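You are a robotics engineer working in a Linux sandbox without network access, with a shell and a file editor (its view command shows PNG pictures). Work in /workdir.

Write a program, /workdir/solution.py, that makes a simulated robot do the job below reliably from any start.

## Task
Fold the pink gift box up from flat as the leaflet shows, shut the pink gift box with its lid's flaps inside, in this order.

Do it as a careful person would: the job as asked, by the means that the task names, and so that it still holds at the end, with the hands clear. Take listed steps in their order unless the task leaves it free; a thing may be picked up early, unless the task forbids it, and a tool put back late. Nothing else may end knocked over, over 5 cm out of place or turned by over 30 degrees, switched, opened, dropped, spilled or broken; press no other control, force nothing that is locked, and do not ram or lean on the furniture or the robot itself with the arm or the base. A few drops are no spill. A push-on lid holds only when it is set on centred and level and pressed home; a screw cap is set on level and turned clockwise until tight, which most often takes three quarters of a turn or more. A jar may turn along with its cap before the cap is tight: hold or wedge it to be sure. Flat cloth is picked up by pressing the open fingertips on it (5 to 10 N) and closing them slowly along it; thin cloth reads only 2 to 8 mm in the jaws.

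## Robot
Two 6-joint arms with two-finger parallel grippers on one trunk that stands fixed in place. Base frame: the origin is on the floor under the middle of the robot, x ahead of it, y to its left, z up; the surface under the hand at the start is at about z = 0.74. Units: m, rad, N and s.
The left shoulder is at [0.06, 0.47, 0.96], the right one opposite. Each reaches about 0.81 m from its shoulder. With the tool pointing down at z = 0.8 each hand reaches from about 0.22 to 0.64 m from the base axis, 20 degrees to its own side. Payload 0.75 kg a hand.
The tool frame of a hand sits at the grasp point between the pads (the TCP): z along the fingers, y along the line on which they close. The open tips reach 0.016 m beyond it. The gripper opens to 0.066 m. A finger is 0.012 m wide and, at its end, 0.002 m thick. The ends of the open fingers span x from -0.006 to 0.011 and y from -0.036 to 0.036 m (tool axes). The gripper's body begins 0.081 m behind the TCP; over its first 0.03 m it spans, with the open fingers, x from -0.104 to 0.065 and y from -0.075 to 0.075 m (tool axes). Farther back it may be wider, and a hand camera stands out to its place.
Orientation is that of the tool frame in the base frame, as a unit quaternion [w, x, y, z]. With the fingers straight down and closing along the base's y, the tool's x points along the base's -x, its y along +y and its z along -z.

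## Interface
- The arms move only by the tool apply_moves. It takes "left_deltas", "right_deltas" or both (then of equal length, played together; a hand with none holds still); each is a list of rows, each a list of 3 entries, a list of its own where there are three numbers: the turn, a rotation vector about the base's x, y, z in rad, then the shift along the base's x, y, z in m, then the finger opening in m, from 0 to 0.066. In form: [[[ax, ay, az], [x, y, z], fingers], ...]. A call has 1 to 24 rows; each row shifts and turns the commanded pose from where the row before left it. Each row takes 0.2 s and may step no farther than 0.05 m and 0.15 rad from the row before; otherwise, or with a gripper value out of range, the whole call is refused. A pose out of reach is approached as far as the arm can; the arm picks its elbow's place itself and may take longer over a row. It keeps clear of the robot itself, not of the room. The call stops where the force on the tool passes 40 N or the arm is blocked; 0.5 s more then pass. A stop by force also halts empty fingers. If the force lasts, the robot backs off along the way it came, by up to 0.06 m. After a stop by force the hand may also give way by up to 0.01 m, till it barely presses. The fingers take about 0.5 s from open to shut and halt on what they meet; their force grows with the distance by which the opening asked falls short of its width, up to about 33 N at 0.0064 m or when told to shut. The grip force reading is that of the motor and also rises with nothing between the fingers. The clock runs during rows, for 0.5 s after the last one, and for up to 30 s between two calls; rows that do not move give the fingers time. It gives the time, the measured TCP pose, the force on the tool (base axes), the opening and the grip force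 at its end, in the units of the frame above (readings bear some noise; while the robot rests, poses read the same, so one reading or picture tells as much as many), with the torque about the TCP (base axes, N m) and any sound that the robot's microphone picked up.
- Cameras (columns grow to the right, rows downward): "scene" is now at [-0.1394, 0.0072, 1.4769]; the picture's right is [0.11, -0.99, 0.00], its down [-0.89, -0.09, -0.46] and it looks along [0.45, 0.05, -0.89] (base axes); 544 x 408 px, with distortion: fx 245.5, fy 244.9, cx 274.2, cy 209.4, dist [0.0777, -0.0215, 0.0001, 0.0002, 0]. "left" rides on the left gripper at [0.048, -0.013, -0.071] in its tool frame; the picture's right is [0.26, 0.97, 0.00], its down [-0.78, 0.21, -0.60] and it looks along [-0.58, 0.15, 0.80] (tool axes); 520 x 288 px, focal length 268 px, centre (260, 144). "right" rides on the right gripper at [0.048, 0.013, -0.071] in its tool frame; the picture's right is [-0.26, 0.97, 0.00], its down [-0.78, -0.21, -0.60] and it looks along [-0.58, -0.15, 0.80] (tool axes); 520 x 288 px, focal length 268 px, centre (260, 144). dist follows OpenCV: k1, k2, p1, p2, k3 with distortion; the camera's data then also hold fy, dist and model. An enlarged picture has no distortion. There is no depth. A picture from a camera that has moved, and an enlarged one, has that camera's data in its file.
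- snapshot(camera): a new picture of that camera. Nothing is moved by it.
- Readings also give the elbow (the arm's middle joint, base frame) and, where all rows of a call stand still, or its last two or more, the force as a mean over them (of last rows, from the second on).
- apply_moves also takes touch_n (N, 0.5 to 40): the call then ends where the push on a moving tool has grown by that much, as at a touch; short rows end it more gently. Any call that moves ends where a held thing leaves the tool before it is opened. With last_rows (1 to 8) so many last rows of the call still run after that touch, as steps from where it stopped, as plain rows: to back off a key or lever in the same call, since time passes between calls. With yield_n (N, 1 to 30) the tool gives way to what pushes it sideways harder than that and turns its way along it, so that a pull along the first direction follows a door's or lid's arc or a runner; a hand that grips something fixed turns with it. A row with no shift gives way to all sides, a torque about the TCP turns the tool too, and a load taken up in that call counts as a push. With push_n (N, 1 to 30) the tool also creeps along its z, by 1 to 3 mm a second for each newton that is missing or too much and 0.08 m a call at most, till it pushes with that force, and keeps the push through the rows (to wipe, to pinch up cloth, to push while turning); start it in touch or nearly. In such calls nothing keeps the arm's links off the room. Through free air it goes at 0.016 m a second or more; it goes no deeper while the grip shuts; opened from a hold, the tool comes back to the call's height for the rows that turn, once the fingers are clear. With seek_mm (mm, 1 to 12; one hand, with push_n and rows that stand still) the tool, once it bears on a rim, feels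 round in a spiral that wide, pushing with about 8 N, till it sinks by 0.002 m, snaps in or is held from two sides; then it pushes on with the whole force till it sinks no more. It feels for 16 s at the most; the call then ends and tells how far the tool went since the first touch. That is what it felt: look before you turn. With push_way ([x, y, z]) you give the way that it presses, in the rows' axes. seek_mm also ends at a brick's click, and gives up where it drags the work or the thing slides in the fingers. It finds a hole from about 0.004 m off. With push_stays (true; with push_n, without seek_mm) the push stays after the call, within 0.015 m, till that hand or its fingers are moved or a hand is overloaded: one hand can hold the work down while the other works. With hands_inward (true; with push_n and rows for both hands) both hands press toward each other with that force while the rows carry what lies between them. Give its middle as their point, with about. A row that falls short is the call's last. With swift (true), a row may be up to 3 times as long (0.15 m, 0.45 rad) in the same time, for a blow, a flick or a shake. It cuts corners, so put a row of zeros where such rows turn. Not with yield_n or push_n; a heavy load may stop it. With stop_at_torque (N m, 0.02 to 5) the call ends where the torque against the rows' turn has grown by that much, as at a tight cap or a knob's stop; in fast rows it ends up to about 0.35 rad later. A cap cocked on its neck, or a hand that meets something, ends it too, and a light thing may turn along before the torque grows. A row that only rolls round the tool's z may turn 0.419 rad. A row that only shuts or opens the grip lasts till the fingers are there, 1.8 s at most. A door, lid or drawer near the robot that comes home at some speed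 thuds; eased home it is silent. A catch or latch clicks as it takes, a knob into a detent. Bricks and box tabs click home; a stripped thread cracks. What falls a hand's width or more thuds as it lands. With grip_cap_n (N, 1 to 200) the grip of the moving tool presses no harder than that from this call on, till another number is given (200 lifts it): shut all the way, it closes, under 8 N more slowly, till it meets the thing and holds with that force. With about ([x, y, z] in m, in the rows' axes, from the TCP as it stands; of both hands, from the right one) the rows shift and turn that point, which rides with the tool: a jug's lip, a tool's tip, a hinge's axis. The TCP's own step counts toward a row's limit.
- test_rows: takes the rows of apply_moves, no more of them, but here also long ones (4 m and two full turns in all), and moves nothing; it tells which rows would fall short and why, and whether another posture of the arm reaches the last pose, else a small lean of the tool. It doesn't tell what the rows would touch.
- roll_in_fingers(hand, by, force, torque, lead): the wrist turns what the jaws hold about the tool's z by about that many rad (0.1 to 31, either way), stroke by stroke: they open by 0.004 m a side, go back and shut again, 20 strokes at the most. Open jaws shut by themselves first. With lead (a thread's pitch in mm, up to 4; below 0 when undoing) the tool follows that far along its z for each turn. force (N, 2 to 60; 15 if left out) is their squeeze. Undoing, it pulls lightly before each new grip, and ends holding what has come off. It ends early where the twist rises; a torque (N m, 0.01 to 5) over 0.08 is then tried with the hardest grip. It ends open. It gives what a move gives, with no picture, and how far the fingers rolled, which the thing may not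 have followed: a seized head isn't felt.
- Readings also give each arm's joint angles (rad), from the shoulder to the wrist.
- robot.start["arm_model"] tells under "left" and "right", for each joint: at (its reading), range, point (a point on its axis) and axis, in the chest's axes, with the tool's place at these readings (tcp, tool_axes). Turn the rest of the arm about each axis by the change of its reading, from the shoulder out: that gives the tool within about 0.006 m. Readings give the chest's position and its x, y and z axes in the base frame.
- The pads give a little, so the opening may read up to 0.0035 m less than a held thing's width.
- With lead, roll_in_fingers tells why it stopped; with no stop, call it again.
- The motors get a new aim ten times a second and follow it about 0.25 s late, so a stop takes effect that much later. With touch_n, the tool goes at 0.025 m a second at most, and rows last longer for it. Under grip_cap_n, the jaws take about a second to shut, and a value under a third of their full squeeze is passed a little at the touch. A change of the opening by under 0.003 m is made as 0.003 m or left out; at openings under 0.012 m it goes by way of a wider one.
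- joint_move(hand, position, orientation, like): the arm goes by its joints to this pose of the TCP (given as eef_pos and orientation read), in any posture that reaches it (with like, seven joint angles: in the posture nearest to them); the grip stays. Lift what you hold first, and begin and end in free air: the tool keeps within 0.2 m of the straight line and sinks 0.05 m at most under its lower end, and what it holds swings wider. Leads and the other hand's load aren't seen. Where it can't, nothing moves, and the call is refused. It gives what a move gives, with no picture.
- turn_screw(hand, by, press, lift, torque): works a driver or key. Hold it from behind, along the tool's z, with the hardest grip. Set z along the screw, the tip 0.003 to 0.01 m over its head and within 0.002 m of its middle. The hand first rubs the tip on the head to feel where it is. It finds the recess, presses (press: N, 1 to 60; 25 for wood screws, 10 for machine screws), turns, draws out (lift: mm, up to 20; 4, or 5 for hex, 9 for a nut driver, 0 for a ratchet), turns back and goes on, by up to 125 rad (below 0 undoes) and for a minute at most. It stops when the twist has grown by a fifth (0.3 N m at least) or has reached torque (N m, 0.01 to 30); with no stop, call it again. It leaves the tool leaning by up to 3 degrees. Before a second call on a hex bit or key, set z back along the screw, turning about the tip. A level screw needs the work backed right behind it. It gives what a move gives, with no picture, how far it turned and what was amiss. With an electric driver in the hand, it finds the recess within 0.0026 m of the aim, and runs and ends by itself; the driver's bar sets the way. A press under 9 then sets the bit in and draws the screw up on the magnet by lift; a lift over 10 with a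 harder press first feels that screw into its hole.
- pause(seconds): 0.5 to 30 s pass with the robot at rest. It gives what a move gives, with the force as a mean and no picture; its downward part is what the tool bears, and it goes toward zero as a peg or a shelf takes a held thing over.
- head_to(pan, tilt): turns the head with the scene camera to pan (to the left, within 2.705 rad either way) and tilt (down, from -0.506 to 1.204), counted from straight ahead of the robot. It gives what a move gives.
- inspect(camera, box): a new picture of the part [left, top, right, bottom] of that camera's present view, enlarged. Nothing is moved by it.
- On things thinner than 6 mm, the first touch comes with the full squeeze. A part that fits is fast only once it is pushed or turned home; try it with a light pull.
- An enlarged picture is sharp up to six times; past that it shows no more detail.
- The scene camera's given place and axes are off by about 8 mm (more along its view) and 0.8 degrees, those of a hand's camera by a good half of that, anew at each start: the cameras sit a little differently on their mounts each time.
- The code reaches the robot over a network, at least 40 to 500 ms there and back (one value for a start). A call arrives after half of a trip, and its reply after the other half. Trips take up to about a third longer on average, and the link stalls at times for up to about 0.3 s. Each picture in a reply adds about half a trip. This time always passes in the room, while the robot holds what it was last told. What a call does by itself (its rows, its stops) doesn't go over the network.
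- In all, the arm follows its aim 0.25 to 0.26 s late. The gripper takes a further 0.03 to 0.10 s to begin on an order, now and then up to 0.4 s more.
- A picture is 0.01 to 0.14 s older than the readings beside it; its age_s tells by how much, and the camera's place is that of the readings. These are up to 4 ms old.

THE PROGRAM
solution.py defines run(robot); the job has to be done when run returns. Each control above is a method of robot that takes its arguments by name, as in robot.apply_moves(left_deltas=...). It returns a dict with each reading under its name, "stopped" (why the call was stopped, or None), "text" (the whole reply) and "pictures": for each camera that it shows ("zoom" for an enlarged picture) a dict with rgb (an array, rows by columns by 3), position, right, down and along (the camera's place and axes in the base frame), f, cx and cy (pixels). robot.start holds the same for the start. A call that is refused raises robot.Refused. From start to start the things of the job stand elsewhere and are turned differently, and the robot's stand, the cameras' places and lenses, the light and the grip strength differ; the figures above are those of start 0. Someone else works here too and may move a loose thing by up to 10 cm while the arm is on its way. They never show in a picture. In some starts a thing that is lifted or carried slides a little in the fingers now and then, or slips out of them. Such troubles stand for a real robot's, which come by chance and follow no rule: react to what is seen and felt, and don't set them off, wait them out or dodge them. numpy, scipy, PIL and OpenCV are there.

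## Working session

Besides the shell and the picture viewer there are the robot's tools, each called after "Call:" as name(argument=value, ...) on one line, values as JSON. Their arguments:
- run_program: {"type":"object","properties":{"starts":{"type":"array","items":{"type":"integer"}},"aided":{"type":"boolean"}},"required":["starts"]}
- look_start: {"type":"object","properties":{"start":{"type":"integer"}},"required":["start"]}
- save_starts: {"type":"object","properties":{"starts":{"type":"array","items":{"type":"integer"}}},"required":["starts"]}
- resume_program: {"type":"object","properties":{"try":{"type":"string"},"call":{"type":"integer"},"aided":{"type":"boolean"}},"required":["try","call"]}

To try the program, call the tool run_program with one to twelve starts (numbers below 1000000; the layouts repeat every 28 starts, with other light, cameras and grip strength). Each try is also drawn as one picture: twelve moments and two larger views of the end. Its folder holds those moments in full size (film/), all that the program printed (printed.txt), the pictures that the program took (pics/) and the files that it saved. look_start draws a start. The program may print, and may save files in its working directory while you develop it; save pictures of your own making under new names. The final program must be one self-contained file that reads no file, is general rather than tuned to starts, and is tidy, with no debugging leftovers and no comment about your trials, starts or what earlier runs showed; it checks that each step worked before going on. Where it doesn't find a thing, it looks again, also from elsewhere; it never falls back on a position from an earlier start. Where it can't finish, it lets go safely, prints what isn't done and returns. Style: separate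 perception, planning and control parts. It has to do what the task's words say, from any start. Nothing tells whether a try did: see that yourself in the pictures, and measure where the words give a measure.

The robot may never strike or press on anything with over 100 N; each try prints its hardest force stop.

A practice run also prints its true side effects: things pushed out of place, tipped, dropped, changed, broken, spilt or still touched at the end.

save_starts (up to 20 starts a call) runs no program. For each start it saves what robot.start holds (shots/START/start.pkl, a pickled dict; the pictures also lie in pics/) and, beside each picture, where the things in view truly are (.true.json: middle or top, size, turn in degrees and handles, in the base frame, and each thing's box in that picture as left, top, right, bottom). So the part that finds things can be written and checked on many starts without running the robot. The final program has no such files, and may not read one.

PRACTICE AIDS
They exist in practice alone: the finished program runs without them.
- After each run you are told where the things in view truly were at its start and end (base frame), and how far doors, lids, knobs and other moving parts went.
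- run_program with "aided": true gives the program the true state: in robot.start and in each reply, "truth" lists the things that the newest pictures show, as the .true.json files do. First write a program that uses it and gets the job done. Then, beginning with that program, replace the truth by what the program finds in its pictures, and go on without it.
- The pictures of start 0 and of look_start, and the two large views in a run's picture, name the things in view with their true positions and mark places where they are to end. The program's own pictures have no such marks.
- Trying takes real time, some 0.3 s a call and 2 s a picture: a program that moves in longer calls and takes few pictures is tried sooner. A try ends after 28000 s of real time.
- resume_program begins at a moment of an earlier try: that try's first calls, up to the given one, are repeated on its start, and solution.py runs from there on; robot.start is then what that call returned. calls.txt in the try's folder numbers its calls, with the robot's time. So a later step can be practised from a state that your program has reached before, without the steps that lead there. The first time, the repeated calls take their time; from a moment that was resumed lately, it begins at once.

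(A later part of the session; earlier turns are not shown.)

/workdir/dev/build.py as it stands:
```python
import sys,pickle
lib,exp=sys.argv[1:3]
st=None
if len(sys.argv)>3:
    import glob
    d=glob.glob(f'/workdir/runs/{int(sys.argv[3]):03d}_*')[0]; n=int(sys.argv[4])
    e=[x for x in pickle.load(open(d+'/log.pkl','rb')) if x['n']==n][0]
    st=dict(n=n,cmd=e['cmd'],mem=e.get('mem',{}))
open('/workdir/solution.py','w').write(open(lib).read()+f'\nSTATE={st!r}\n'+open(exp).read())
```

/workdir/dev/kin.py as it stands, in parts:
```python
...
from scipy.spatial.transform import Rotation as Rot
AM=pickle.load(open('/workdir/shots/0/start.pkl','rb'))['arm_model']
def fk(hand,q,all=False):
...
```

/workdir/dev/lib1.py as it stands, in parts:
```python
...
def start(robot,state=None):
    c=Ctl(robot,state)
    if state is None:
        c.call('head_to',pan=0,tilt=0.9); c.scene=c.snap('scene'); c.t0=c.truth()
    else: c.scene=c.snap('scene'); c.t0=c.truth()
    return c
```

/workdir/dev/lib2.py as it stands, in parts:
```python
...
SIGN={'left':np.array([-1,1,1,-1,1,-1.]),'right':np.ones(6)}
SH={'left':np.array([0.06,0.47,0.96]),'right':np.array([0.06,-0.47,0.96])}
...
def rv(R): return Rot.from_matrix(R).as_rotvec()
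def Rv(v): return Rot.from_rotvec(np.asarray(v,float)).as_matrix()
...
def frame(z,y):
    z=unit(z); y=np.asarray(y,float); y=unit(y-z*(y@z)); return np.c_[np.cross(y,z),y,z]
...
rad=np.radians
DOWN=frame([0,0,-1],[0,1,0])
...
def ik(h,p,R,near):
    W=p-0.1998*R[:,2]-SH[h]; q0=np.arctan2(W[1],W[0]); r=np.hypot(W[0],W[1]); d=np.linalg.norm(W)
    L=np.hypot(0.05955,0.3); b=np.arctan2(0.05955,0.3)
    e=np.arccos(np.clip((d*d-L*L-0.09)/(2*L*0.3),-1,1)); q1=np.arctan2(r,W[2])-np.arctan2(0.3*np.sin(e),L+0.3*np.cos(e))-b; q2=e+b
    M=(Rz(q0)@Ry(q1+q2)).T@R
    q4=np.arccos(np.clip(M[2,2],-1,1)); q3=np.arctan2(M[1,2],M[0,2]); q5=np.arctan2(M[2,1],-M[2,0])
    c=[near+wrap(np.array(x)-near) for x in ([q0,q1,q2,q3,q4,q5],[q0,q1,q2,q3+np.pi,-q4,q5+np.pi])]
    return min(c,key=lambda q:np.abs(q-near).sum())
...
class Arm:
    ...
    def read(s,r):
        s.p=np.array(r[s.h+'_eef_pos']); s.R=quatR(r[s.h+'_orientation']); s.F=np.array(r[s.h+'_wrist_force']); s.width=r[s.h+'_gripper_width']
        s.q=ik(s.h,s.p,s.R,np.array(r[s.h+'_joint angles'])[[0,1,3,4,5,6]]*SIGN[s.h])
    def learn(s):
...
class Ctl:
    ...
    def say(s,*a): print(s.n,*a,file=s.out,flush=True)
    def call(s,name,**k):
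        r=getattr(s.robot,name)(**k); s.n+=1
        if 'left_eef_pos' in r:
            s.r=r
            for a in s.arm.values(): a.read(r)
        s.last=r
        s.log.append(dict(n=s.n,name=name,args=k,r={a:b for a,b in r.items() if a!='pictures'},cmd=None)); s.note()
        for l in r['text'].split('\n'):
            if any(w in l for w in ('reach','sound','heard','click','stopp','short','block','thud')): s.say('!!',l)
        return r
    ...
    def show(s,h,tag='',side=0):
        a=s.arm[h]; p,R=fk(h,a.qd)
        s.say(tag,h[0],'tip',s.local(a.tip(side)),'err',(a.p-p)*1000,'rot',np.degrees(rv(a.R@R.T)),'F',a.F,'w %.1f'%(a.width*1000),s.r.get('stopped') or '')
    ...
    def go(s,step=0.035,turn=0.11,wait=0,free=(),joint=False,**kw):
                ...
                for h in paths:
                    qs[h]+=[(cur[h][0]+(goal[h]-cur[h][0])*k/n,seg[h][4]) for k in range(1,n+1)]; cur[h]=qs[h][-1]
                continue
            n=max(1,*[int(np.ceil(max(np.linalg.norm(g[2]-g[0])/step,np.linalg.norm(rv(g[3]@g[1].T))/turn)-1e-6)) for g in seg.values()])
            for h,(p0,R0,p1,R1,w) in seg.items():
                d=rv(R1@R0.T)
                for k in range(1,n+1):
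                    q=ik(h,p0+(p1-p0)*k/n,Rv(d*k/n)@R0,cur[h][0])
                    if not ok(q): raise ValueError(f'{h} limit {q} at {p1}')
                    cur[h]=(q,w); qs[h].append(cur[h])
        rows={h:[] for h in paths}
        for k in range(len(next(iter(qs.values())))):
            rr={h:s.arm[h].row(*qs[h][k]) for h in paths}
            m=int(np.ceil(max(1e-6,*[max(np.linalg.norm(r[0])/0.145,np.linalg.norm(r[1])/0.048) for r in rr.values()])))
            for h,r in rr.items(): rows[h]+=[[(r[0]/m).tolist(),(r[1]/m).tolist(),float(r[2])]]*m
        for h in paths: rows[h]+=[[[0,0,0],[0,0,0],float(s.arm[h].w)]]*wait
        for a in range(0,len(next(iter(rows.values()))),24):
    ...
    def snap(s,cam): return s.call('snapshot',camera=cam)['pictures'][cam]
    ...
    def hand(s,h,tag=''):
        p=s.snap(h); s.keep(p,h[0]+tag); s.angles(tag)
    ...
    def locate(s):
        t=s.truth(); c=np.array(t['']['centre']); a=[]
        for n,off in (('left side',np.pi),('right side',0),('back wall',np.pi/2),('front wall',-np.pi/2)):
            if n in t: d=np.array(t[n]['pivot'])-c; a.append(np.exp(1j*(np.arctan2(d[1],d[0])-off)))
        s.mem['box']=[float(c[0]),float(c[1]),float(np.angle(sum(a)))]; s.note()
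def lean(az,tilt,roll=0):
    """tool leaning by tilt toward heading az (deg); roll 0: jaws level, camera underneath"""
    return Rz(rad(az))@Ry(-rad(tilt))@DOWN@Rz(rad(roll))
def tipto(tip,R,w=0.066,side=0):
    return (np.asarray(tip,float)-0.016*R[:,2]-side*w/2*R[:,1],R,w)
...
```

```bash
cd /workdir && cat dev/e8.py && cat dev/sheet.py && cat shots/0/pics/*scene*.true.json | head -c 5000
```

```text
import re
def main(c):
    a=c.arm['right']
    for az,tilt,roll in ((50,0,0),(90,0,0),(0,0,0),(60,40,0),(90,40,0),(30,30,0),(45,45,-90),(0,30,-90),(0,30,90),(90,60,0)):
        R=lean(az,tilt,roll)
        try: c.go(right=tipto([0.40,-0.1,0.88],R),joint=True,free=True)
        except ValueError as e: c.say(az,tilt,roll,e); break
        res=[]
        for z in (0.72,0.745,0.78,0.82,0.86):
            rows=[[[0,0,0],[0,0,(z-0.88)/2],0.066]]*2+[[[0,0,0],[-0.0125,0,0],0.066]]*22
            t=c.robot.test_rows(right_deltas=rows)['text']; c.n+=1
            m=re.search(r'rows? (\d+)',t)
            res.append((z,round(0.40-0.0125*(int(m.group(1))-2),3) if m else None))
        c.say(az,tilt,roll,res,t[:150] if az==60 else '')
import sys,glob
from PIL import Image,ImageDraw
d=sorted(glob.glob('/workdir/runs/*'))[-1] if sys.argv[1]=='-' else glob.glob(f'/workdir/runs/{int(sys.argv[1]):03d}_*')[0]
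fs=sorted(glob.glob(d+'/v[0-9]*.png'))
cols=int(sys.argv[2]) if len(sys.argv)>2 else 3
if len(sys.argv)>3:
    sel=sys.argv[3:]
    if '-' in sel[0]:
        a,b=map(int,sel[0].split('-')); fs=[f for f in fs if a<=int(f.split('/')[-1][1:].split('_')[0])<=b]
    else: fs=[f for f in fs if int(f.split('/')[-1][1:].split('_')[0]) in map(int,sel)]
w=min(1500//cols,760); h=int(w*.75)
W=Image.new('RGB',(w*cols,h*((len(fs)+cols-1)//cols)))
for k,f in enumerate(fs):
    im=Image.open(f).convert('RGB'); im=im.resize((w,int(im.height*w/im.width)),Image.LANCZOS).point(lambda v:int(255*(v/255)**0.7))
    ImageDraw.Draw(im).text((3,3),f.split('/')[-1][:-4],fill=(255,255,0))
    W.paste(im,((k%cols)*w,(k//cols)*h))
W.save('/tmp/m.png'); print(d,len(fs))
{"time_s": 0.0, "things": [{"name": "pink gift box", "centre": [0.471, 0.002, 0.741], "size": [0.183, 0.153, 0.003], "yaw": -1.0, "tilt": 0, "foot_top_z": [0.74, 0.743], "box": [273, 137, 318, 180]}, {"name": "pink gift box left front ear", "centre": [0.356, -0.096, 0.741], "handles": [[0.364, -0.117, 0.741]], "moves": "turns", "axis": [-1.0, 0.02, 0.0], "pivot": [0.356, -0.069, 0.741], "now": -0.0, "shut_open": [90.0, 0.0], "box": [314, 180, 330, 191]}, {"name": "pink gift box inner wall", "centre": [0.468, -0.146, 0.741], "handles": [[0.468, -0.159, 0.741]], "moves": "turns", "axis": [-1.0, 0.02, 0.0], "pivot": [0.468, -0.125, 0.741], "now": 0.0, "shut_open": [90.0, 0.0], "box": [329, 142, 343, 181]}, {"name": "pink gift box wall top", "centre": [0.468, -0.122, 0.741], "moves": "turns", "axis": [-1.0, 0.02, 0.0], "pivot": [0.468, -0.118, 0.741], "now": -0.0, "shut_open": [90.0, 0.0], "box": [327, 142, 330, 180]}, {"name": "pink gift box left back ear", "centre": [0.36, 0.102, 0.741], "handles": [[0.37, 0.12, 0.741]], "moves": "turns",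 "axis": [1.0, -0.02, 0.0], "pivot": [0.359, 0.077, 0.741], "now": 0.0, "shut_open": [90.0, 0.0], "box": [259, 175, 273, 185]}, {"name": "pink gift box front wall", "centre": [0.469, -0.097, 0.741], "moves": "turns", "axis": [-1.0, 0.02, 0.0], "pivot": [0.469, -0.075, 0.741], "now": -0.0, "shut_open": [90.0, 0.0], "box": [315, 141, 329, 181]}, {"name": "pink gift box left lid wing", "centre": [0.372, 0.198, 0.741], "handles": [[0.362, 0.208, 0.741]], "moves": "turns", "axis": [0.02, 1.0, 0.0], "pivot": [0.388, 0.195, 0.741], "now": 0.0, "shut_open": [90.0, 0.0], "box": [225, 170, 260, 180]}, {"name": "pink gift box left side", "centre": [0.358, 0.004, 0.741], "moves": "turns", "axis": [0.02, 1.0, 0.0], "pivot": [0.38, 0.004, 0.741], "now": 0.0, "shut_open": [90.0, 0.0], "box": [272, 176, 314, 190]}, {"name": "pink gift box back wall", "centre": [0.473, 0.1, 0.741], "moves": "turns", "axis": [1.0, -0.02, 0.0], "pivot": [0.473, 0.078, 0.741], "now": -0.0, "shut_open": [90.0, 0.0], "box": [261, 137, 279, 176]}, {"name": "pink gift box lid", "centre": [0.475, 0.193, 0.741], "moves": "turns", "axis": [1.0, -0.02, 0.0], "pivot": [0.474, 0.121, 0.741], "now": 0.0, "shut_open": [90.0, 0.0], "box": [223, 134, 268, 173]}, {"name": "pink gift box right front ear", "centre": [0.582, -0.101, 0.741], "handles": [[0.577, -0.122, 0.741]], "moves": "turns", "axis": [-1.0, 0.02, 0.0], "pivot": [0.583, -0.074, 0.741], "now": -0.0, "shut_open": [90.0, 0.0], "box": [317, 133, 331, 141]}, {"name": "pink gift box lid flap", "centre": [0.477, 0.281, 0.741], "handles": [[0.478, 0.291, 0.741]], "moves": "turns", "axis": [1.0, -0.02, 0.0], "pivot": [0.477, 0.264, 0.741], "now": 0.0, "shut_open": [90.0, 0.0], "box": [215, 135, 232, 168]}, {"name": "pink gift box right side", "centre": [0.584, -0.001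, 0.741], "moves": "turns", "axis": [-0.02, -1.0, 0.0], "pivot": [0.563, 0.0, 0.741], "now": 0.0, "shut_open": [90.0, 0.0], "box": [280, 129, 317, 141]}, {"name": "pink gift box right back ear", "centre": [0.586, 0.097, 0.741], "handles": [[0.582, 0.115, 0.741]], "moves": "turns", "axis": [1.0, -0.02, 0.0], "pivot": [0.587, 0.072, 0.741], "now": 0.0, "shut_open": [90.0, 0.0], "box": [267, 129, 280, 138]}, {"name": "pink gift box right lid wing", "centre": [0.579, 0.193, 0.741], "handles": [[0.59, 0.203, 0.741]], "moves": "turns", "axis": [-0.02, -1.0, 0.0], "pivot": [0.562, 0.191, 0.741], "now": 0.0, "shut_open": [90.0, 0.0], "box": [235, 129, 266, 138]}, {"name": "leaflet", "centre": [0.743, -0.09, 0.873], "size": [0.42, 0.193, 0.265], "yaw": -89.0, "tilt": 0, "foot_top_z": [0.74, 1.005], "box": [270, 26, 401, 127]}]}
```

View /workdir/start0/pics/000_scene.png

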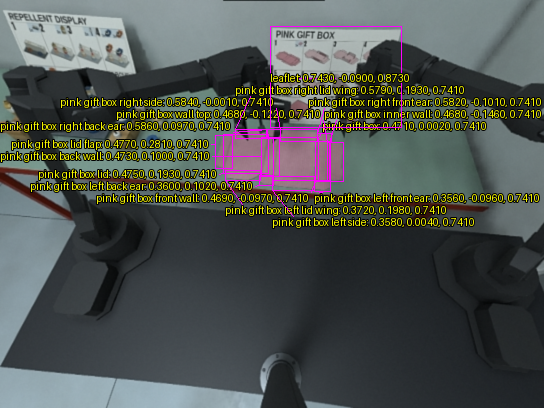

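```bash
cd /workdir && ls runs/013_start0 runs/009_start0 runs/009_start0/film && cat runs/009_start0/calls.txt | cut -c1-150 | head -40 && cat dev/e7.py && cat runs/013_start0/out.txt && cat runs/012_start0/out.txt
```

```text
runs/009_start0:
calls.txt
film
film.png
log.pkl
out.txt
pics
printed.txt
solution.py
v008_z.png
v010_l.png
v012_l.png
v014_l.png
v016_z.png
v022_r.png
v024_z.png
v026_z.png
v028_z.png
v030_z.png
v032_z.png
v034_z.png

runs/009_start0/film:
00_0s.png
01_2s.png
02_2s.png
03_7s.png
04_12s.png
05_22s.png
06_22s.png
07_28s.png
08_33s.png
09_40s.png
10_40s.png
11_44s.png

runs/013_start0:
calls.txt
film
film.png
log.pkl
out.txt
pics
printed.txt
solution.py
v022_r.png
v024_r.png
v026_r.png
v028_r.png
v030_r.png
v032_r.png
v034_r.png
v036_r.png
v038_r.png
v040_r.png
v042_r.png
v044_r.png
v046_r.png
v048_r.png
1 1.3 s head_to
2 1.5 s snapshot
3 4.7 s apply_moves
4 5.6 s apply_moves
5 7.0 s apply_moves
6 8.0 s apply_moves
7 8.9 s apply_moves
8 9.2 s inspect
9 10.7 s apply_moves
10 10.9 s snapshot
11 12.4 s apply_moves
12 12.7 s snapshot
13 14.2 s apply_moves
14 14.4 s snapshot
15 16.3 s apply_moves
16 16.6 s inspect
17 22.4 s apply_moves
18 26.2 s apply_moves
19 27.1 s apply_moves
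20 28.1 s apply_moves
21 29.1 s apply_moves
22 29.3 s snapshot
23 31.2 s apply_moves
24 31.5 s inspect
25 33.1 s apply_moves
26 33.4 s inspect
27 35.3 s apply_moves
28 35.5 s inspect
29 37.9 s apply_moves
30 38.1 s inspect
31 40.4 s apply_moves
32 40.7 s inspect
33 43.6 s apply_moves
34 43.9 s inspect
def main(c):
    P,V=c.P,c.V; L,Rr=c.arm['left'],c.arm['right']; c.locate()
    RL=lean(-60,20); RR=lean(0,27,-90); sd=-np.sign(RR[2,1])
    T=lambda x,y,z: tipto(P(x,y,z),RR,0.066,sd)
    c.go(left=tipto(P(0,90,50),RL),right=T(-147,-50,50),joint=True,free=True,wait=2); c.show('left'); c.show('right','',sd)
    c.go(left=tipto(P(0,90,20),RL),right=T(-147,-50,-15),free=True); c.show('left'); c.show('right','',sd)
    c.go(left=tipto(P(0,90,7),RL),right=T(-128,-50,-15),step=0.005)
    L.push=np.array([0,0,-12]); c.go(left=(None,)); c.show('left'); c.show('right','',sd); c.hand('right')
    def arc(a,r=34): return T(-91.5-r*np.cos(rad(a)),-50,r*np.sin(rad(a)))
    for a0,a1 in ((0,20),(0,40),(0,60),(0,90),(20,110),(40,130)):
        c.go(right=[arc(a) for a in range(a0,a1+1,10)],step=0.008); c.show('right','',sd); c.hand('right')
        c.go(right=[arc(a) for a in range(a1,-1,-10)],step=0.008); c.hand('right')
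    c.call('pause',seconds=20); c.hand('right')
18  l tip [ 2.8 95.8 47.4] err [ 2.6  5.5 -2.5] rot [ 1.1 -0.4  0.9] F [-6.   6.8  1.2] w 65.9 
18  r tip [-145.   -48.3   53. ] err [1.8 1.6 3.1] rot [ 0.4 -0.2  0.1] F [ 2.4  8.  -4.4] w 65.9 
19  l tip [-1.5 91.7 18.5] err [-1.4  1.7 -1.4] rot [ 0.2  0.4 -0.1] F [ 1.7 -0.2  4.1] w 65.9 
19  r tip [-147.   -53.3  -16.2] err [ 0.  -3.  -1.2] rot [-0.6  0.1  0. ] F [-3.  -7.3  3.1] w 65.9 
21  l tip [-0.9 90.2  6.2] err [-0.9  0.3 -0.8] rot [-0.3  0.4  0.4] F [ 1.5 -0.3 16.9] w 65.9 
21  r tip [-126.3  -50.5  -15.4] err [ 1.6 -0.6 -0.4] rot [0.3 0.  0.2] F [-2.9 -6.6  2.9] w 65.9 
22  box [0.431, 0.005, 0.741] 2.0 0 
23  r tip [-126.   -47.2    8.9] err [-2.5  2.6 -2.8] rot [0.6 0.1 0.1] F [ 0.1  1.8 -7.7] w 65.9 
24  box [0.431, 0.006, 0.753] 2.0 9 BW=9 LBE=8 LS=5 RBE=8
26  box [0.431, 0.005, 0.747] 2.0 4 BW=4 LBE=4 LS=4 RBE=4
27  r tip [-127.5  -49.2   15.9] err [-9.8  1.5 -6.2] rot [-0.6  0.4  1.4] F [-4.6 -2.3 -9. ] w 65.9 
28  box [0.432, 0.006, 0.755] 2.0 10 BW=10 LBE=9 LS=6 RBE=9
30  box [0.432, 0.005, 0.745] 2.0 3 BW=3 LBE=2 LS=3 RBE=3
31  r tip [-118.9  -48.5   23.4] err [-10.2   2.3  -6.3] rot [-0.8  0.6  1.4] F [-5.4 -3.5 -7.7] w 65.9 
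32  box [0.438, 0.011, 0.758] 5.0 13 BW=13 LBE=12 LS=7 RBE=12
34  box [0.438, 0.01, 0.741] 5.0 0 LBE=1 LS=2 RBE=1
35  r tip [-88.8 -48.9  33.1] err [ 2.5  0.8 -0.8] rot [ 0.4 -0.3 -0.2] F [-4.7 -7.5  3.2] w 65.9 
36  box [0.438, 0.009, 0.741] 5.0 0 LBE=1 LS=2 RBE=1
38  box [0.438, 0.009, 0.741] 5.0 0 LBE=1 RBE=1
39  r tip [-78.6 -49.6  30.8] err [ 1.1  0.2 -1.1] rot [ 0.3 -0.2 -0.2] F [-5.2 -9.4  2.6] w 65.9 
40  box [0.438, 0.009, 0.741] 5.0 0 LBE=1 RBE=1
42  box [0.438, 0.009, 0.741] 5.0 0 LBE=1 RBE=1
43  r tip [-67.9 -49.7  24.3] err [ 1.7  0.1 -1.8] rot [ 0.1 -0.1 -0.6] F [-4.3 -8.6  3.6] w 65.9 
44  box [0.438, 0.009, 0.741] 5.0 0 LBE=1 RBE=1
46  box [0.438, 0.009, 0.741] 5.0 0 LBE=1 RBE=1
48  box [0.438, 0.01, 0.741] 5.0 0 LBE=1 RBE=1
18  l tip [ 2.6 94.8 47.1] err [ 2.5  4.6 -2.8] rot [0.9 0.1 1.3] F [-6.1  6.7  1.2] w 65.9 
18  r tip [-158.3  -44.3   55.3] err [1.4 5.2 5.3] rot [ 1.2 -0.4  0.9] F [ 1.5  9.1 -5.1] w 65.9 
19 !! right hand out of reach, approached as far as the arm can: row 1 (row 1: the arm would meet the robot's body; short by 0.012 m and 0.017 rad)
19 ),free=True); c.show('left'); c.show('right','',sd)
    ~~~~^^^^^^^^^^^^^^^^^^^^^^^^^^^^^^^^^^^^^^^^^^^^^^^^^^^^^^^^^^^
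  File "solution.py", line 120, in go
    if 'out of reach' in r['text']: raise ValueError('reach')
                                    ^^^^^^^^^^^^^^^^^^^^^^^^^
ValueError: reach
```

```bash
cd /workdir && ls runs/00[3-8]_start0/*.png | head -40; ls pics; python3 dev/sheet.py 13 3 22 24 28 32 36 40
```

```text
runs/003_start0/film.png
runs/004_start0/film.png
runs/005_start0/film.png
runs/005_start0/v011_z.png
runs/005_start0/v012_r.png
runs/005_start0/v019_z.png
runs/005_start0/v020_r.png
runs/005_start0/v026_z.png
runs/005_start0/v027_r.png
runs/006_start0/film.png
runs/006_start0/v028_r.png
runs/006_start0/v030_r.png
runs/006_start0/v032_r.png
runs/006_start0/v034_r.png
runs/006_start0/v036_r.png
runs/006_start0/v038_r.png
runs/006_start0/v040_r.png
runs/006_start0/v042_r.png
runs/006_start0/v044_r.png
runs/007_start0/film.png
runs/008_start0/film.png
runs/008_start0/v011_r.png
runs/008_start0/v018_r.png
runs/008_start0/v021_r.png
runs/008_start0/v024_r.png
runs/008_start0/v027_r.png
runs/008_start0/v030_r.png
runs/008_start0/v033_r.png
/workdir/runs/013_start0 6
```

View /tmp/m.png

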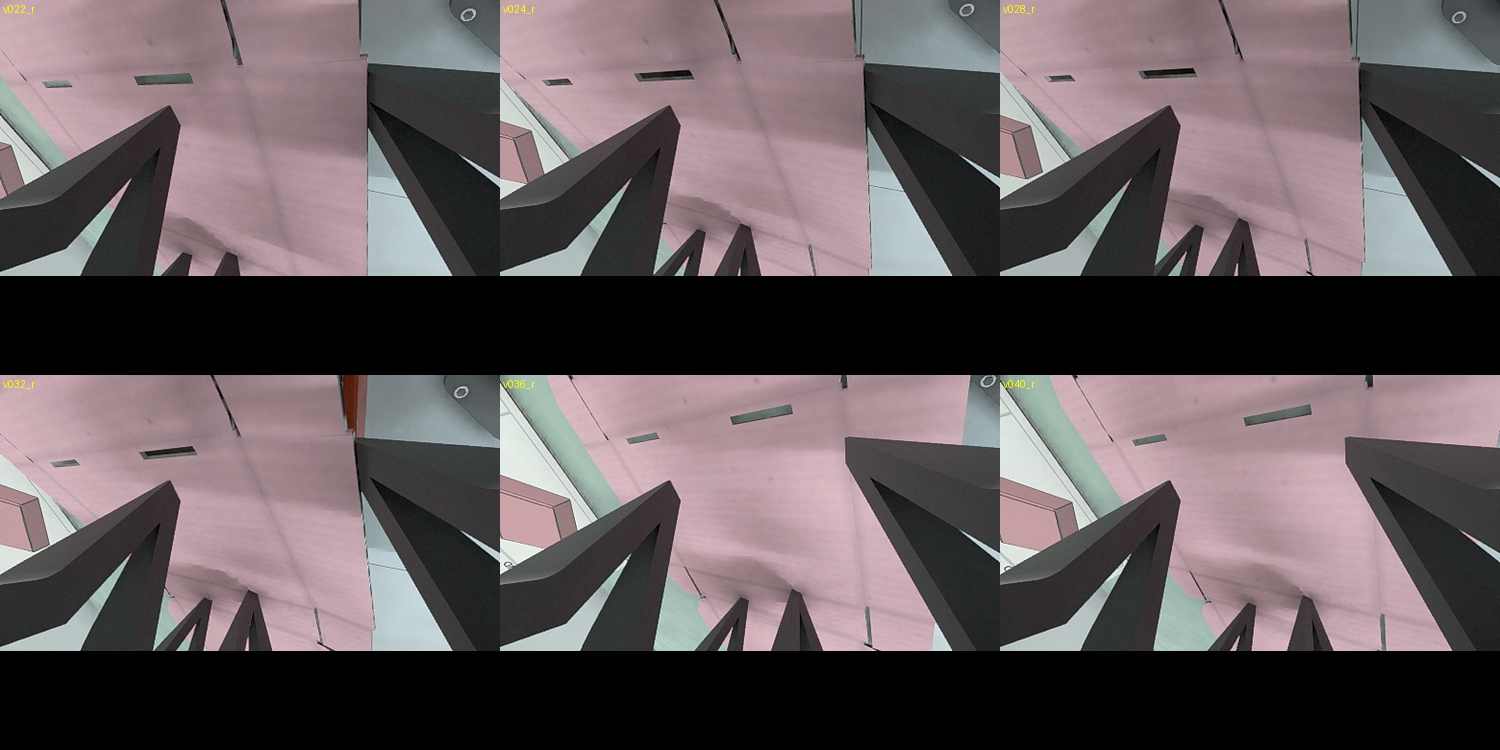

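```bash
cd /workdir && cat > dev/e9.py <<'EOF'
UP=np.array([0,0,1.])
def pinch(c,h,H,out,L,R0,d=11,gap=7,cap=6,F=12,top=45,pics=True):
    a=c.arm[h]; axis=np.cross(out,UP); sd=np.sign(R0[:,1]@out); xl=0.006*np.sign(-R0[2,0])*(abs(R0[2,0])>0.1)
    w0=(d+L+gap)/1000
    def pose(b,w,dz,cmd):
        R=Rv(axis*rad(b))@R0
        I=H-out*d/1000+UP*(max(0.003,w*np.sin(rad(-b)))+dz)
        return I-0.016*R[:,2]+sd*w/2*R[:,1]-xl*R[:,0],R,cmd
    c.go(**{h:pose(-8,w0,0.04,w0)},joint=True,free=True,wait=1)
    c.go(**{h:pose(-8,w0,0.015,w0)},free=True); c.show(h,'hover',sd)
    c.go(**{h:pose(-8,w0,-0.005,w0)},step=0.005); c.show(h,'touch',sd)
    dz=a.p[2]-pose(-8,w0,0,w0)[0][2]; c.say('dz %.1f'%(dz*1000))
    a.push=-F*UP; c.go(**{h:pose(-8,w0,dz,w0)}); c.show(h,'press',sd)
    if pics: c.hand(h)
    w=(d+L)/1000
    c.go(**{h:[pose(b,w0,dz,0) for b in np.arange(-7,1,1.0)]},grip_cap_n=cap); c.show(h,'roll',sd); c.hand(h)
    c.go(**{h:[pose(b,w,dz,0) for b in np.arange(1,9,1.0)]}); c.show(h,'roll',sd); c.hand(h)
    for b0 in range(10,top,12):
        c.go(**{h:[pose(b,min(w,a.width),dz,0) for b in np.arange(b0,b0+12,3.0)]}); c.show(h,'roll',sd); c.hand(h)
    b=b0+9; ww=a.width
    c.go(**{h:pose(b,0.066,dz,0.066)},wait=2); c.hand(h,'open')
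    a.push=0*UP; c.go(**{h:pose(b,0.066,0.05,0.066)}); c.hand(h,'up')
def main(c):
    P,V=c.P,c.V; c.locate(); yaw=np.degrees(c.mem['box'][2])
    c.go(left=tipto(P(-30,200,120),DOWN),right=tipto(P(0,-100,120),DOWN),joint=True,free=True)
    pinch(c,'right',P(91.5,-40,0),V(1,0,0),43.3,lean(90+yaw,25))
    c.locate()
    pinch(c,'left',P(87,200,0),V(1,0,0),35,lean(-90+yaw,12),d=15,cap=8,F=15)
EOF
python3 dev/build.py dev/lib2.py dev/e9.py 9 16
```

```text
(no output)
```

Call:
resume_program(try="runs/009_start0", call=16, aided=true)

```text
start 0: the program ran to its end; ended at 20 s after 2 calls; force stops 0; side effects: none; picture: runs/014_start0/film.png
truly, at the start (base frame, m): pink gift box middle [0.471, 0.002, 0.741], turned -1.0 degrees; pink gift box left front ear middle [0.356, -0.096, 0.741], turned to -0.0 degrees (shut 90.0, open 0.0); pink gift box inner wall middle [0.468, -0.146, 0.741], turned to 0.0 degrees (shut 90.0, open 0.0); pink gift box wall top middle [0.468, -0.122, 0.741], turned to -0.0 degrees (shut 90.0, open 0.0); pink gift box left back ear middle [0.36, 0.102, 0.741], turned to 0.0 degrees (shut 90.0, open 0.0); pink gift box front wall middle [0.469, -0.097, 0.741], turned to -0.0 degrees (shut 90.0, open 0.0); pink gift box left lid wing middle [0.372, 0.198, 0.741], turned to 0.0 degrees (shut 90.0, open 0.0); pink gift box left side middle [0.358, 0.004, 0.741], turned to 0.0 degrees (shut 90.0, open 0.0); pink gift box back wall middle [0.473, 0.1, 0.741], turned to -0.0 degrees (shut 90.0, open 0.0); pink gift box lid middle [0.475, 0.193, 0.741], turned to 0.0 degrees (shut 90.0, open 0.0); pink gift box right front ear middle [0.582, -0.101, 0.741], turned to -0.0 degrees (shut 90.0, open 0.0); pink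 gift box lid flap middle [0.477, 0.281, 0.741], turned to 0.0 degrees (shut 90.0, open 0.0); pink gift box right side middle [0.584, -0.001, 0.741], turned to 0.0 degrees (shut 90.0, open 0.0); pink gift box right back ear middle [0.586, 0.097, 0.741], turned to 0.0 degrees (shut 90.0, open 0.0); pink gift box right lid wing middle [0.579, 0.193, 0.741], turned to 0.0 degrees (shut 90.0, open 0.0); leaflet middle [0.743, -0.09, 0.873], turned -89.0 degrees
truly, at the end (base frame, m): pink gift box middle [0.425, 0.004, 0.741], turned 1.0 degrees; pink gift box front wall middle [0.426, -0.095, 0.742], turned to 0.0 degrees (shut 90.0, open 0.0); pink gift box wall top middle [0.426, -0.12, 0.742], turned to -0.0 degrees (shut 90.0, open 0.0); pink gift box inner wall middle [0.426, -0.144, 0.742], turned to -0.0 degrees (shut 90.0, open 0.0); pink gift box lid middle [0.422, 0.195, 0.742], turned to 0.0 degrees (shut 90.0, open 0.0); pink gift box lid flap middle [0.421, 0.283, 0.742], turned to 0.0 degrees (shut 90.0, open 0.0); pink gift box left lid wing middle [0.319, 0.197, 0.742], turned to 0.6 degrees (shut 90.0, open 0.0); pink gift box right front ear middle [0.539, -0.095, 0.742], turned to 0.0 degrees (shut 90.0, open 0.0); pink gift box back wall middle [0.424, 0.102, 0.741], turned to 0.0 degrees (shut 90.0, open 0.0); pink gift box left front ear middle [0.313, -0.098, 0.742], turned to 0.0 degrees (shut 90.0, open 0.0); pink gift box right lid wing middle [0.526, 0.199, 0.742], turned to 0.2 degrees (shut 90.0, open 0.0); pink gift box left back ear middle [0.311, 0.1, 0.742], turned to 0.0 degrees (shut 90.0, open 0.0); pink gift box right side middle [0.538, 0.005, 0.742], turned to 0.1 degrees (shut 90.0, open 0.0); pink gift box left side middle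 [0.311, 0.002, 0.742], turned to 0.3 degrees (shut 90.0, open 0.0); pink gift box right back ear middle [0.536, 0.103, 0.742], turned to 0.2 degrees (shut 90.0, open 0.0); leaflet middle [0.743, -0.09, 0.873], turned -89.0 degrees
truly, parts that move: pink gift box left front ear turns from 90 (shut) to 0 (open) degrees: -0 at the start, -0 to -0 on the way, 0 at the end; pink gift box inner wall turns from 90 (shut) to 0 (open) degrees: 0 at the start, 0 to 0 on the way, -0 at the end; pink gift box wall top turns from 90 (shut) to 0 (open) degrees: -0 at the start, -0 to -0 on the way, -0 at the end; pink gift box left back ear turns from 90 (shut) to 0 (open) degrees: 0 at the start, 0 to 0 on the way, 0 at the end; pink gift box front wall turns from 90 (shut) to 0 (open) degrees: -0 at the start, -0 to -0 on the way, 0 at the end; pink gift box left lid wing turns from 90 (shut) to 0 (open) degrees: 0 at the start, 0 to 0.6 on the way, 0.6 at the end; pink gift box left side turns from 90 (shut) to 0 (open) degrees: 0 at the start, 0 to 0.3 on the way, 0.3 at the end; pink gift box back wall turns from 90 (shut) to 0 (open) degrees: -0 at the start, -0 to -0 on the way, 0 at the end
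```

```bash
cd /workdir && dev/o
```

```text
18 ^^^^^^^^^^^
 File "solution.py", line 95, in go
 if not c: raise ValueError(f'{h} unreachable {p1} {wrap(ik(h,p1,R1,cur[h][0]))}')
 ^^^^^^^^^^^^^^^^^^^^^^^^^^^^^^^^^^^^^^^^^^^^^^^^^^^^^^^^^^^^^^^^^^^^^^^
ValueError: right unreachable [0.5 -0. 0.8] [0.6 1.3 0.2 0.4 1.5 -1.]
```

```bash
cd /workdir && cat > dev/mock.py <<'EOF'
"""kinematic dry run of solution.py: python3 dev/mock.py [RUN CALL]"""
import sys,pickle,glob,os,numpy as np
from scipy.spatial.transform import Rotation as Rot
sys.path.insert(0,'/workdir'); import importlib; S=importlib.import_module('solution')
run,n=(int(sys.argv[1]),int(sys.argv[2])) if len(sys.argv)>2 else (9,1)
log=pickle.load(open(glob.glob(f'/workdir/runs/{run:03d}_*')[0]+'/log.pkl','rb'))
log=[e for e in log if e['n']<=n] or log[:1]
r0=[e['r'] for e in log if 'left_eef_pos' in e['r']][-1]
tr={}
for e in log:
    for x in e['r'].get('truth') or []: tr[x['name']]=x
class M:
    class Refused(Exception): pass
    def __init__(s):
        s.start=dict(r0); s.start['truth']=list(tr.values()); s.a={h:S.Arm(h,r0) for h in S.HANDS}; s.t=0; s.worst={h:[0,9] for h in S.HANDS}
        s.pic=pickle.load(open('/workdir/shots/0/start.pkl','rb'))['pictures']; s.pic['zoom']=s.pic['scene']
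    def rep(s):
        r=dict(r0); r.update(text='',stopped=None,truth=list(tr.values()),pictures=s.pic)
        for h,a in s.a.items():
            q=Rot.from_matrix(a.R).as_quat(); j=np.zeros(7); j[[0,1,3,4,5,6]]=a.q*S.SIGN[h]
            r.update({h+'_eef_pos':a.p.copy(),h+'_orientation':[q[3],*q[:3]],h+'_joint angles':j,h+'_gripper_width':a.width})
        return r
    def apply_moves(s,**k):
        for h,a in s.a.items():
            for t,d,w in k.get(h+'_deltas',[]):
                assert np.linalg.norm(t)<=0.15 and np.linalg.norm(d)<=0.05 and 0<=w<=0.066,(t,d,w)
                a.p=a.p+d; a.R=S.Rv(t)@a.R; a.q=S.ik(h,a.p,a.R,a.q); a.width=w if w>0 or 'grip_cap_n' not in k else a.width
                s.worst[h]=[max(s.worst[h][0],np.linalg.norm(a.p-0.1998*a.R[:,2]-S.SH[h])),min(s.worst[h][1],abs(a.q[4]))]
        s.t+=0.5+0.2*max(len(k.get(h+'_deltas',[])) for h in s.a)
        return s.rep()
    def __getattr__(s,name): return lambda **k:s.rep()
os.makedirs('/tmp/mock',exist_ok=True); os.chdir('/tmp/mock'); m=M(); S.run(m)
L=open('out.txt').read().strip().split('\n')
print('\n'.join(L[-4:]) if 'Error' in L[-1] else 'ok',f'{len(L)} lines t={m.t:.0f}',{h:np.round(v,3).tolist() for h,v in m.worst.items()})
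EOF
cat > dev/b <<'EOF'
#!/bin/bash
cd /workdir; e=$1; shift; python3 dev/build.py dev/lib2.py dev/$e.py $@ && python3 dev/mock.py $@
EOF
chmod +x dev/b
sed -i 's/unreachable {p1} {wrap(ik(h,p1,R1,cur\[h\]\[0\]))}/unreachable {p1*1000} {wrap(ik(h,p1,R1,cur[h][0]))}/; s/limit {q} at {p1}/limit {q} at {p1*1000}/' dev/lib2.py
sed -i 's/P(91.5,-40,0),V(1,0,0),43.3,lean(90+yaw,25)/P(91.5,-55,0),V(1,0,0),43.3,lean(90+yaw,35)/' dev/e9.py; dev/b e9 9 16
```

```text
  File "/workdir/solution.py", line 109, in go
    if not ok(q): raise ValueError(f'{h} limit {q} at {p1*1000}')
                  ^^^^^^^^^^^^^^^^^^^^^^^^^^^^^^^^^^^^^^^^^^^^^^^
ValueError: right limit [ 0.7  0.8  1.6  2.2  0.2 -3.2] at [496.8 -54.6 756.4] 18 lines t=16 {'left': [0.435, 0.395], 'right': [0.588, 0.147]}
```

```bash
cd /workdir && python3 - <<'EOF'
s=open('dev/e9.py').read()
s=s.replace("R=Rv(axis*rad(b))@R0\n","R=Rv(axis*rad(b))@Rv(rv(R0@R1.T)*np.clip(1.1-b/50,0,1))@R1\n").replace("    w0=(d+L+gap)/1000\n","    w0=(d+L+gap)/1000; R1=frame(-UP,R0[:,1])\n").replace("-xl*R[:,0],R,cmd","-xl*R[:,0],R,cmd")
open('dev/e9.py','w').write(s)
EOF
dev/b e9 9 16
```

```text
ok 34 lines t=37 {'left': [0.548, 0.277], 'right': [0.588, 0.345]}
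```

Call:
resume_program(try="runs/009_start0", call=16, aided=true)

```text
start 0: the program ran to its end; ended at 66 s after 40 calls; force stops 0; side effects: none; picture: runs/015_start0/film.png
truly, at the start (base frame, m): pink gift box middle [0.471, 0.002, 0.741], turned -1.0 degrees; pink gift box left front ear middle [0.356, -0.096, 0.741], turned to -0.0 degrees (shut 90.0, open 0.0); pink gift box inner wall middle [0.468, -0.146, 0.741], turned to 0.0 degrees (shut 90.0, open 0.0); pink gift box wall top middle [0.468, -0.122, 0.741], turned to -0.0 degrees (shut 90.0, open 0.0); pink gift box left back ear middle [0.36, 0.102, 0.741], turned to 0.0 degrees (shut 90.0, open 0.0); pink gift box front wall middle [0.469, -0.097, 0.741], turned to -0.0 degrees (shut 90.0, open 0.0); pink gift box left lid wing middle [0.372, 0.198, 0.741], turned to 0.0 degrees (shut 90.0, open 0.0); pink gift box left side middle [0.358, 0.004, 0.741], turned to 0.0 degrees (shut 90.0, open 0.0); pink gift box back wall middle [0.473, 0.1, 0.741], turned to -0.0 degrees (shut 90.0, open 0.0); pink gift box lid middle [0.475, 0.193, 0.741], turned to 0.0 degrees (shut 90.0, open 0.0); pink gift box right front ear middle [0.582, -0.101, 0.741], turned to -0.0 degrees (shut 90.0, open 0.0); pink gift box lid flap middle [0.477, 0.281, 0.741], turned to 0.0 degrees (shut 90.0, open 0.0); pink gift box right side middle [0.584, -0.001, 0.741], turned to 0.0 degrees (shut 90.0, open 0.0); pink gift box right back ear middle [0.586, 0.097, 0.741], turned to 0.0 degrees (shut 90.0, open 0.0); pink gift box right lid wing middle [0.579, 0.193, 0.741], turned to 0.0 degrees (shut 90.0, open 0.0); leaflet middle [0.743, -0.09, 0.873], turned -89.0 degrees
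truly, at the end (base frame, m): pink gift box middle [0.389, -0.006, 0.742], turned -1.0 degrees; pink gift box right lid wing middle [0.494, 0.187, 0.742], turned to 0.3 degrees (shut 90.0, open 0.0); pink gift box right side middle [0.502, -0.007, 0.742], turned to 0.2 degrees (shut 90.0, open 0.0); pink gift box right front ear middle [0.501, -0.108, 0.742], turned to 0.2 degrees (shut 90.0, open 0.0); pink gift box right back ear middle [0.503, 0.09, 0.742], turned to 0.3 degrees (shut 90.0, open 0.0); pink gift box lid middle [0.391, 0.185, 0.741], turned to 0.0 degrees (shut 90.0, open 0.0); pink gift box back wall middle [0.39, 0.092, 0.742], turned to -0.0 degrees (shut 90.0, open 0.0); pink gift box lid flap middle [0.392, 0.274, 0.742], turned to 0.3 degrees (shut 90.0, open 0.0); pink gift box front wall middle [0.388, -0.104, 0.742], turned to 0.2 degrees (shut 90.0, open 0.0); pink gift box wall top middle [0.387, -0.129, 0.742], turned to -0.0 degrees (shut 90.0, open 0.0); pink gift box inner wall middle [0.387, -0.154, 0.742], turned to -0.0 degrees (shut 90.0, open 0.0); leaflet middle [0.743, -0.09, 0.873], turned -89.0 degrees; pink gift box left lid wing middle [0.288, 0.189, 0.742], turned to 0.6 degrees (shut 90.0, open 0.0); pink gift box left back ear middle [0.277, 0.093, 0.742], turned to 0.0 degrees (shut 90.0, open 0.0); pink gift box left side middle [0.276, -0.005, 0.742], turned to 0.3 degrees (shut 90.0, open 0.0); pink gift box left front ear middle [0.275, -0.105, 0.742], turned to 0.0 degrees (shut 90.0, open 0.0)
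truly, parts that move: pink gift box left front ear turns from 90 (shut) to 0 (open) degrees: -0 at the start, -0 to -0 on the way, 0 at the end; pink gift box inner wall turns from 90 (shut) to 0 (open) degrees: 0 at the start, 0 to 0 on the way, -0 at the end; pink gift box wall top turns from 90 (shut) to 0 (open) degrees: -0 at the start, -0 to -0 on the way, -0 at the end; pink gift box left back ear turns from 90 (shut) to 0 (open) degrees: 0 at the start, 0 to 0 on the way, 0 at the end; pink gift box front wall turns from 90 (shut) to 0 (open) degrees: -0 at the start, -0 to 0.2 on the way, 0.2 at the end; pink gift box left lid wing turns from 90 (shut) to 0 (open) degrees: 0 at the start, 0 to 0.6 on the way, 0.6 at the end; pink gift box left side turns from 90 (shut) to 0 (open) degrees: 0 at the start, 0 to 0.3 on the way, 0.3 at the end; pink gift box back wall turns from 90 (shut) to 0 (open) degrees: -0 at the start, -0.1 to -0 on the way, -0 at the end
```

```bash
cd /workdir && dev/o; python3 dev/sheet.py - 4
```

```text
20 hover r tip [139.5 -52. 16.8] err [-1.9 -1.8 -1.5] rot [-0.2 0.4 -0.1] F [-1.3 0. 2.7] w 61.0 
21 touch r tip [142.4 -47.8 10.4] err [1.4 2.2 11.6] rot [0.5 -0.3 0.] F [-17.1 -13.9 13.3] w 59.6 
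21 dz 6.6
22 press r tip [142.7 -47.9 10.3] err [1.1 1.6 -0.3] rot [0.4 -0.8 1.] F [11.9 6.1 12.8] w 60.8 
23 box [0.425, 0.004, 0.741] 1.0 0 
24 roll r tip [134.9 -53. 11.5] err [1.5 -2.8 -1.3] rot [-0.5 0.4 -0.] F [13.3 7.9 3.7] w 44.7 
25 box [0.424, 0.003, 0.742] 0.0 0 RS=2
26 roll r tip [114.4 -53.7 14.7] err [-2.9 -3.7 -3.2] rot [-1. 0.7 0.5] F [5. 2.7 4.4] w 21.4 
27 box [0.424, 0.004, 0.742] 0.0 0 
28 roll r tip [87.7 -54.1 11.3] err [-1.8 -4.5 -4.1] rot [-0.9 0.7 1.3] F [9.3 7.1 0.7] w 0.0 
29 box [0.421, 0.004, 0.742] 0.0 0 
30 roll r tip [78.1 -53.9 8.6] err [-1.1 -4.8 -2.4] rot [0.1 1.3 1.2] F [2.6 2.3 10.1] w 0.0 
31 box [0.418, 0.005, 0.742] -2.0 0 
32 roll r tip [74.6 -50.9 3.1] err [-4.7 -2.2 -6.8] rot [0.1 2.5 1.7] F [-5.5 -9.3 11.5] w 0.0 
33 box [0.418, 0.006, 0.742] -1.0 0 
35 open box [0.413, 0.006, 0.742] -2.0 0 
37 up box [0.413, 0.006, 0.742] -2.0 0 
39 hover l tip [126.3 198.3 18.] err [-2.2 1.7 2.] rot [-0. 0.5 -0.] F [3. -0.6 3.5] w 57.0 
40 touch l tip [129.1 193.9 3.2] err [0.8 -3.1 6.8] rot [0.1 -0.1 0.5] F [-15.5 7.8 14.9] w 55.6 
40 dz 1.8
41 press l tip [129.2 193.9 3.] err [0.7 -3. -0.1] rot [-0. -0.1 0.5] F [0.1 0.2 22.2] w 56.1 
42 box [0.413, 0.006, 0.742] -2.0 0 
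43 roll l tip [121.3 195.9 6.4] err [-0.5 -0.5 0.4] rot [0.1 -0. 0.2] F [12.1 -5.4 6.6] w 42.1 
44 box [0.412, 0.007, 0.742] -2.0 0 RLW=6
45 roll l tip [104. 197.4 8.7] err [-5.7 1.8 -2.4] rot [0.6 0.6 -0.8] F [5.9 -1.7 5.5] w 26.5 
46 box [0.409, 0.008, 0.742] -3.0 0 
47 roll l tip [77.2 198.9 3.] err [-6.6 4.5 -6.9] rot [0.2 2. -0.8] F [9.4 -3.7 -1.] w 0.0 
48 box [0.407, 0.007, 0.742] -2.0 0 
49 roll l tip [62.4 196.8 2.6] err [-8.7 3.4 -2.5] rot [-0.6 2.8 -1.4] F [6.1 -2.2 0.8] w 0.0 
50 box [0.396, -0.003, 0.742] -1.0 0 
51 roll l tip [65.4 197.9 4.3] err [-5.6 4.6 -0.2] rot [-0.3 3.9 -1.8] F [8.5 -1.2 15.4] w 0.0 
52 box [0.396, -0.003, 0.742] 0.0 0 
54 open box [0.389, -0.006, 0.742] -1.0 0 
56 up box [0.389, -0.006, 0.742] -1.0 0 
/workdir/runs/015_start0 16
```

```bash
cd /workdir && sed -i 's/h=int(w\*.75)/h=int(w*max(Image.open(f).height\/Image.open(f).width for f in fs))/' dev/sheet.py && python3 dev/sheet.py - 3 23 25 27 42 44 46
```

```text
/workdir/runs/015_start0 6
```

View /tmp/m.png

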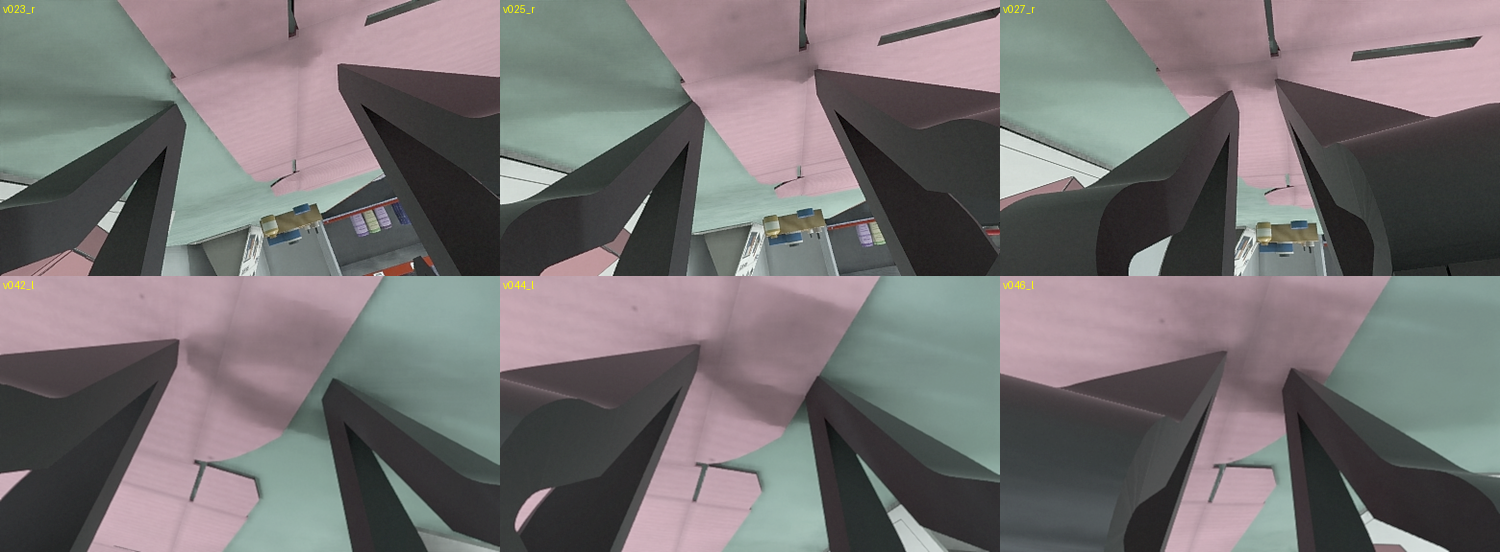

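```bash
cd /workdir && cat > dev/e9.py <<'EOF'
UP=np.array([0,0,1.])
def pinch(c,h,H,out,L,ln,F=18,over=False):
    """ln(b): lean along the crease, deg"""
    a=c.arm[h]; axis=np.cross(out,UP); toward=axis*np.sign(-axis[1]*SH[h][1])
    R1=lean(np.degrees(np.arctan2(toward[1],toward[0])),0); sd=np.sign(R1[:,1]@out)
    def Rof(b): return Rv(axis*rad(b))@Rv(np.cross(toward,UP)*rad(ln(b)))@R1
    w0=min(0.066,(L+26)/1000); d=w0*1000-L-4
    def pose(b,w,dz,d=d,table=not over):
        R=Rof(b); I=H-out*d/1000+UP*(max(0.003,w*np.sin(rad(-b))*table)+dz)
        return I-0.016*R[:,2]+sd*w/2*R[:,1]-0.006*np.sign(-R[2,0])*(abs(R[2,0])>0.1)*R[:,0],R,w
    c.go(**{h:pose(-8,w0,0.04)},joint=True,free=True,wait=1)
    c.go(**{h:pose(-8,w0,0.012)},free=True)
    c.go(**{h:pose(-8,w0,-0.005)},step=0.005); c.show(h,'touch',sd)
    dz=a.p[2]-pose(-8,w0,0)[0][2]; c.say('dz %.1f'%(dz*1000))
    a.push=-F*UP; c.go(**{h:pose(-8,w0,dz)}); c.hand(h)
    w1=(L+10)/1000
    if over: c.go(**{h:pose(-8,w1,dz,10)},wait=3)
    else: c.go(**{h:[pose(b,w,dz,d-(w0-w)*500) for b,w in zip(np.linspace(-5,2,5),np.linspace(w0-0.003,w1,5))]})
    c.show(h,'shut',sd); c.hand(h)
    d1=10 if over else d-(w0-w1)*500
    for bs,w in (((4,8,12),w1),((18,24,30),w1-0.003),((35,40,45),w1-0.003)):
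        c.go(**{h:[pose(b,w,dz,d1,False) for b in bs]}); c.show(h,'roll',sd); c.hand(h)
    c.go(**{h:pose(45,0.066,dz,d1,False)},wait=2); c.hand(h,'open')
    a.push=0*UP; c.go(**{h:pose(45,0.066,0.04,d1,False)}); c.hand(h,'up')
    c.go(**{h:pose(0,0.066,0.07,d1,False)}); c.hand(h,'up')
def main(c):
    P,V=c.P,c.V; c.locate()
    c.go(left=tipto(P(-30,220,120),DOWN),right=tipto(P(-50,-100,120),DOWN),joint=True,free=True)
    pinch(c,'right',P(-91.5,-45,0),V(-1,0,0),43.3,lambda b:np.clip(b,0,30)*0.8,over=True)
    c.go(right=tipto(P(-50,-150,120),DOWN),free=True); c.scene=c.snap('scene'); c.locate()
    pinch(c,'left',P(87,200,0),V(1,0,0),35,lambda b:0)
EOF
dev/b e9 9 16
```

```text
ok 28 lines t=38 {'left': [0.561, 0.393], 'right': [0.544, 0.524]}
```

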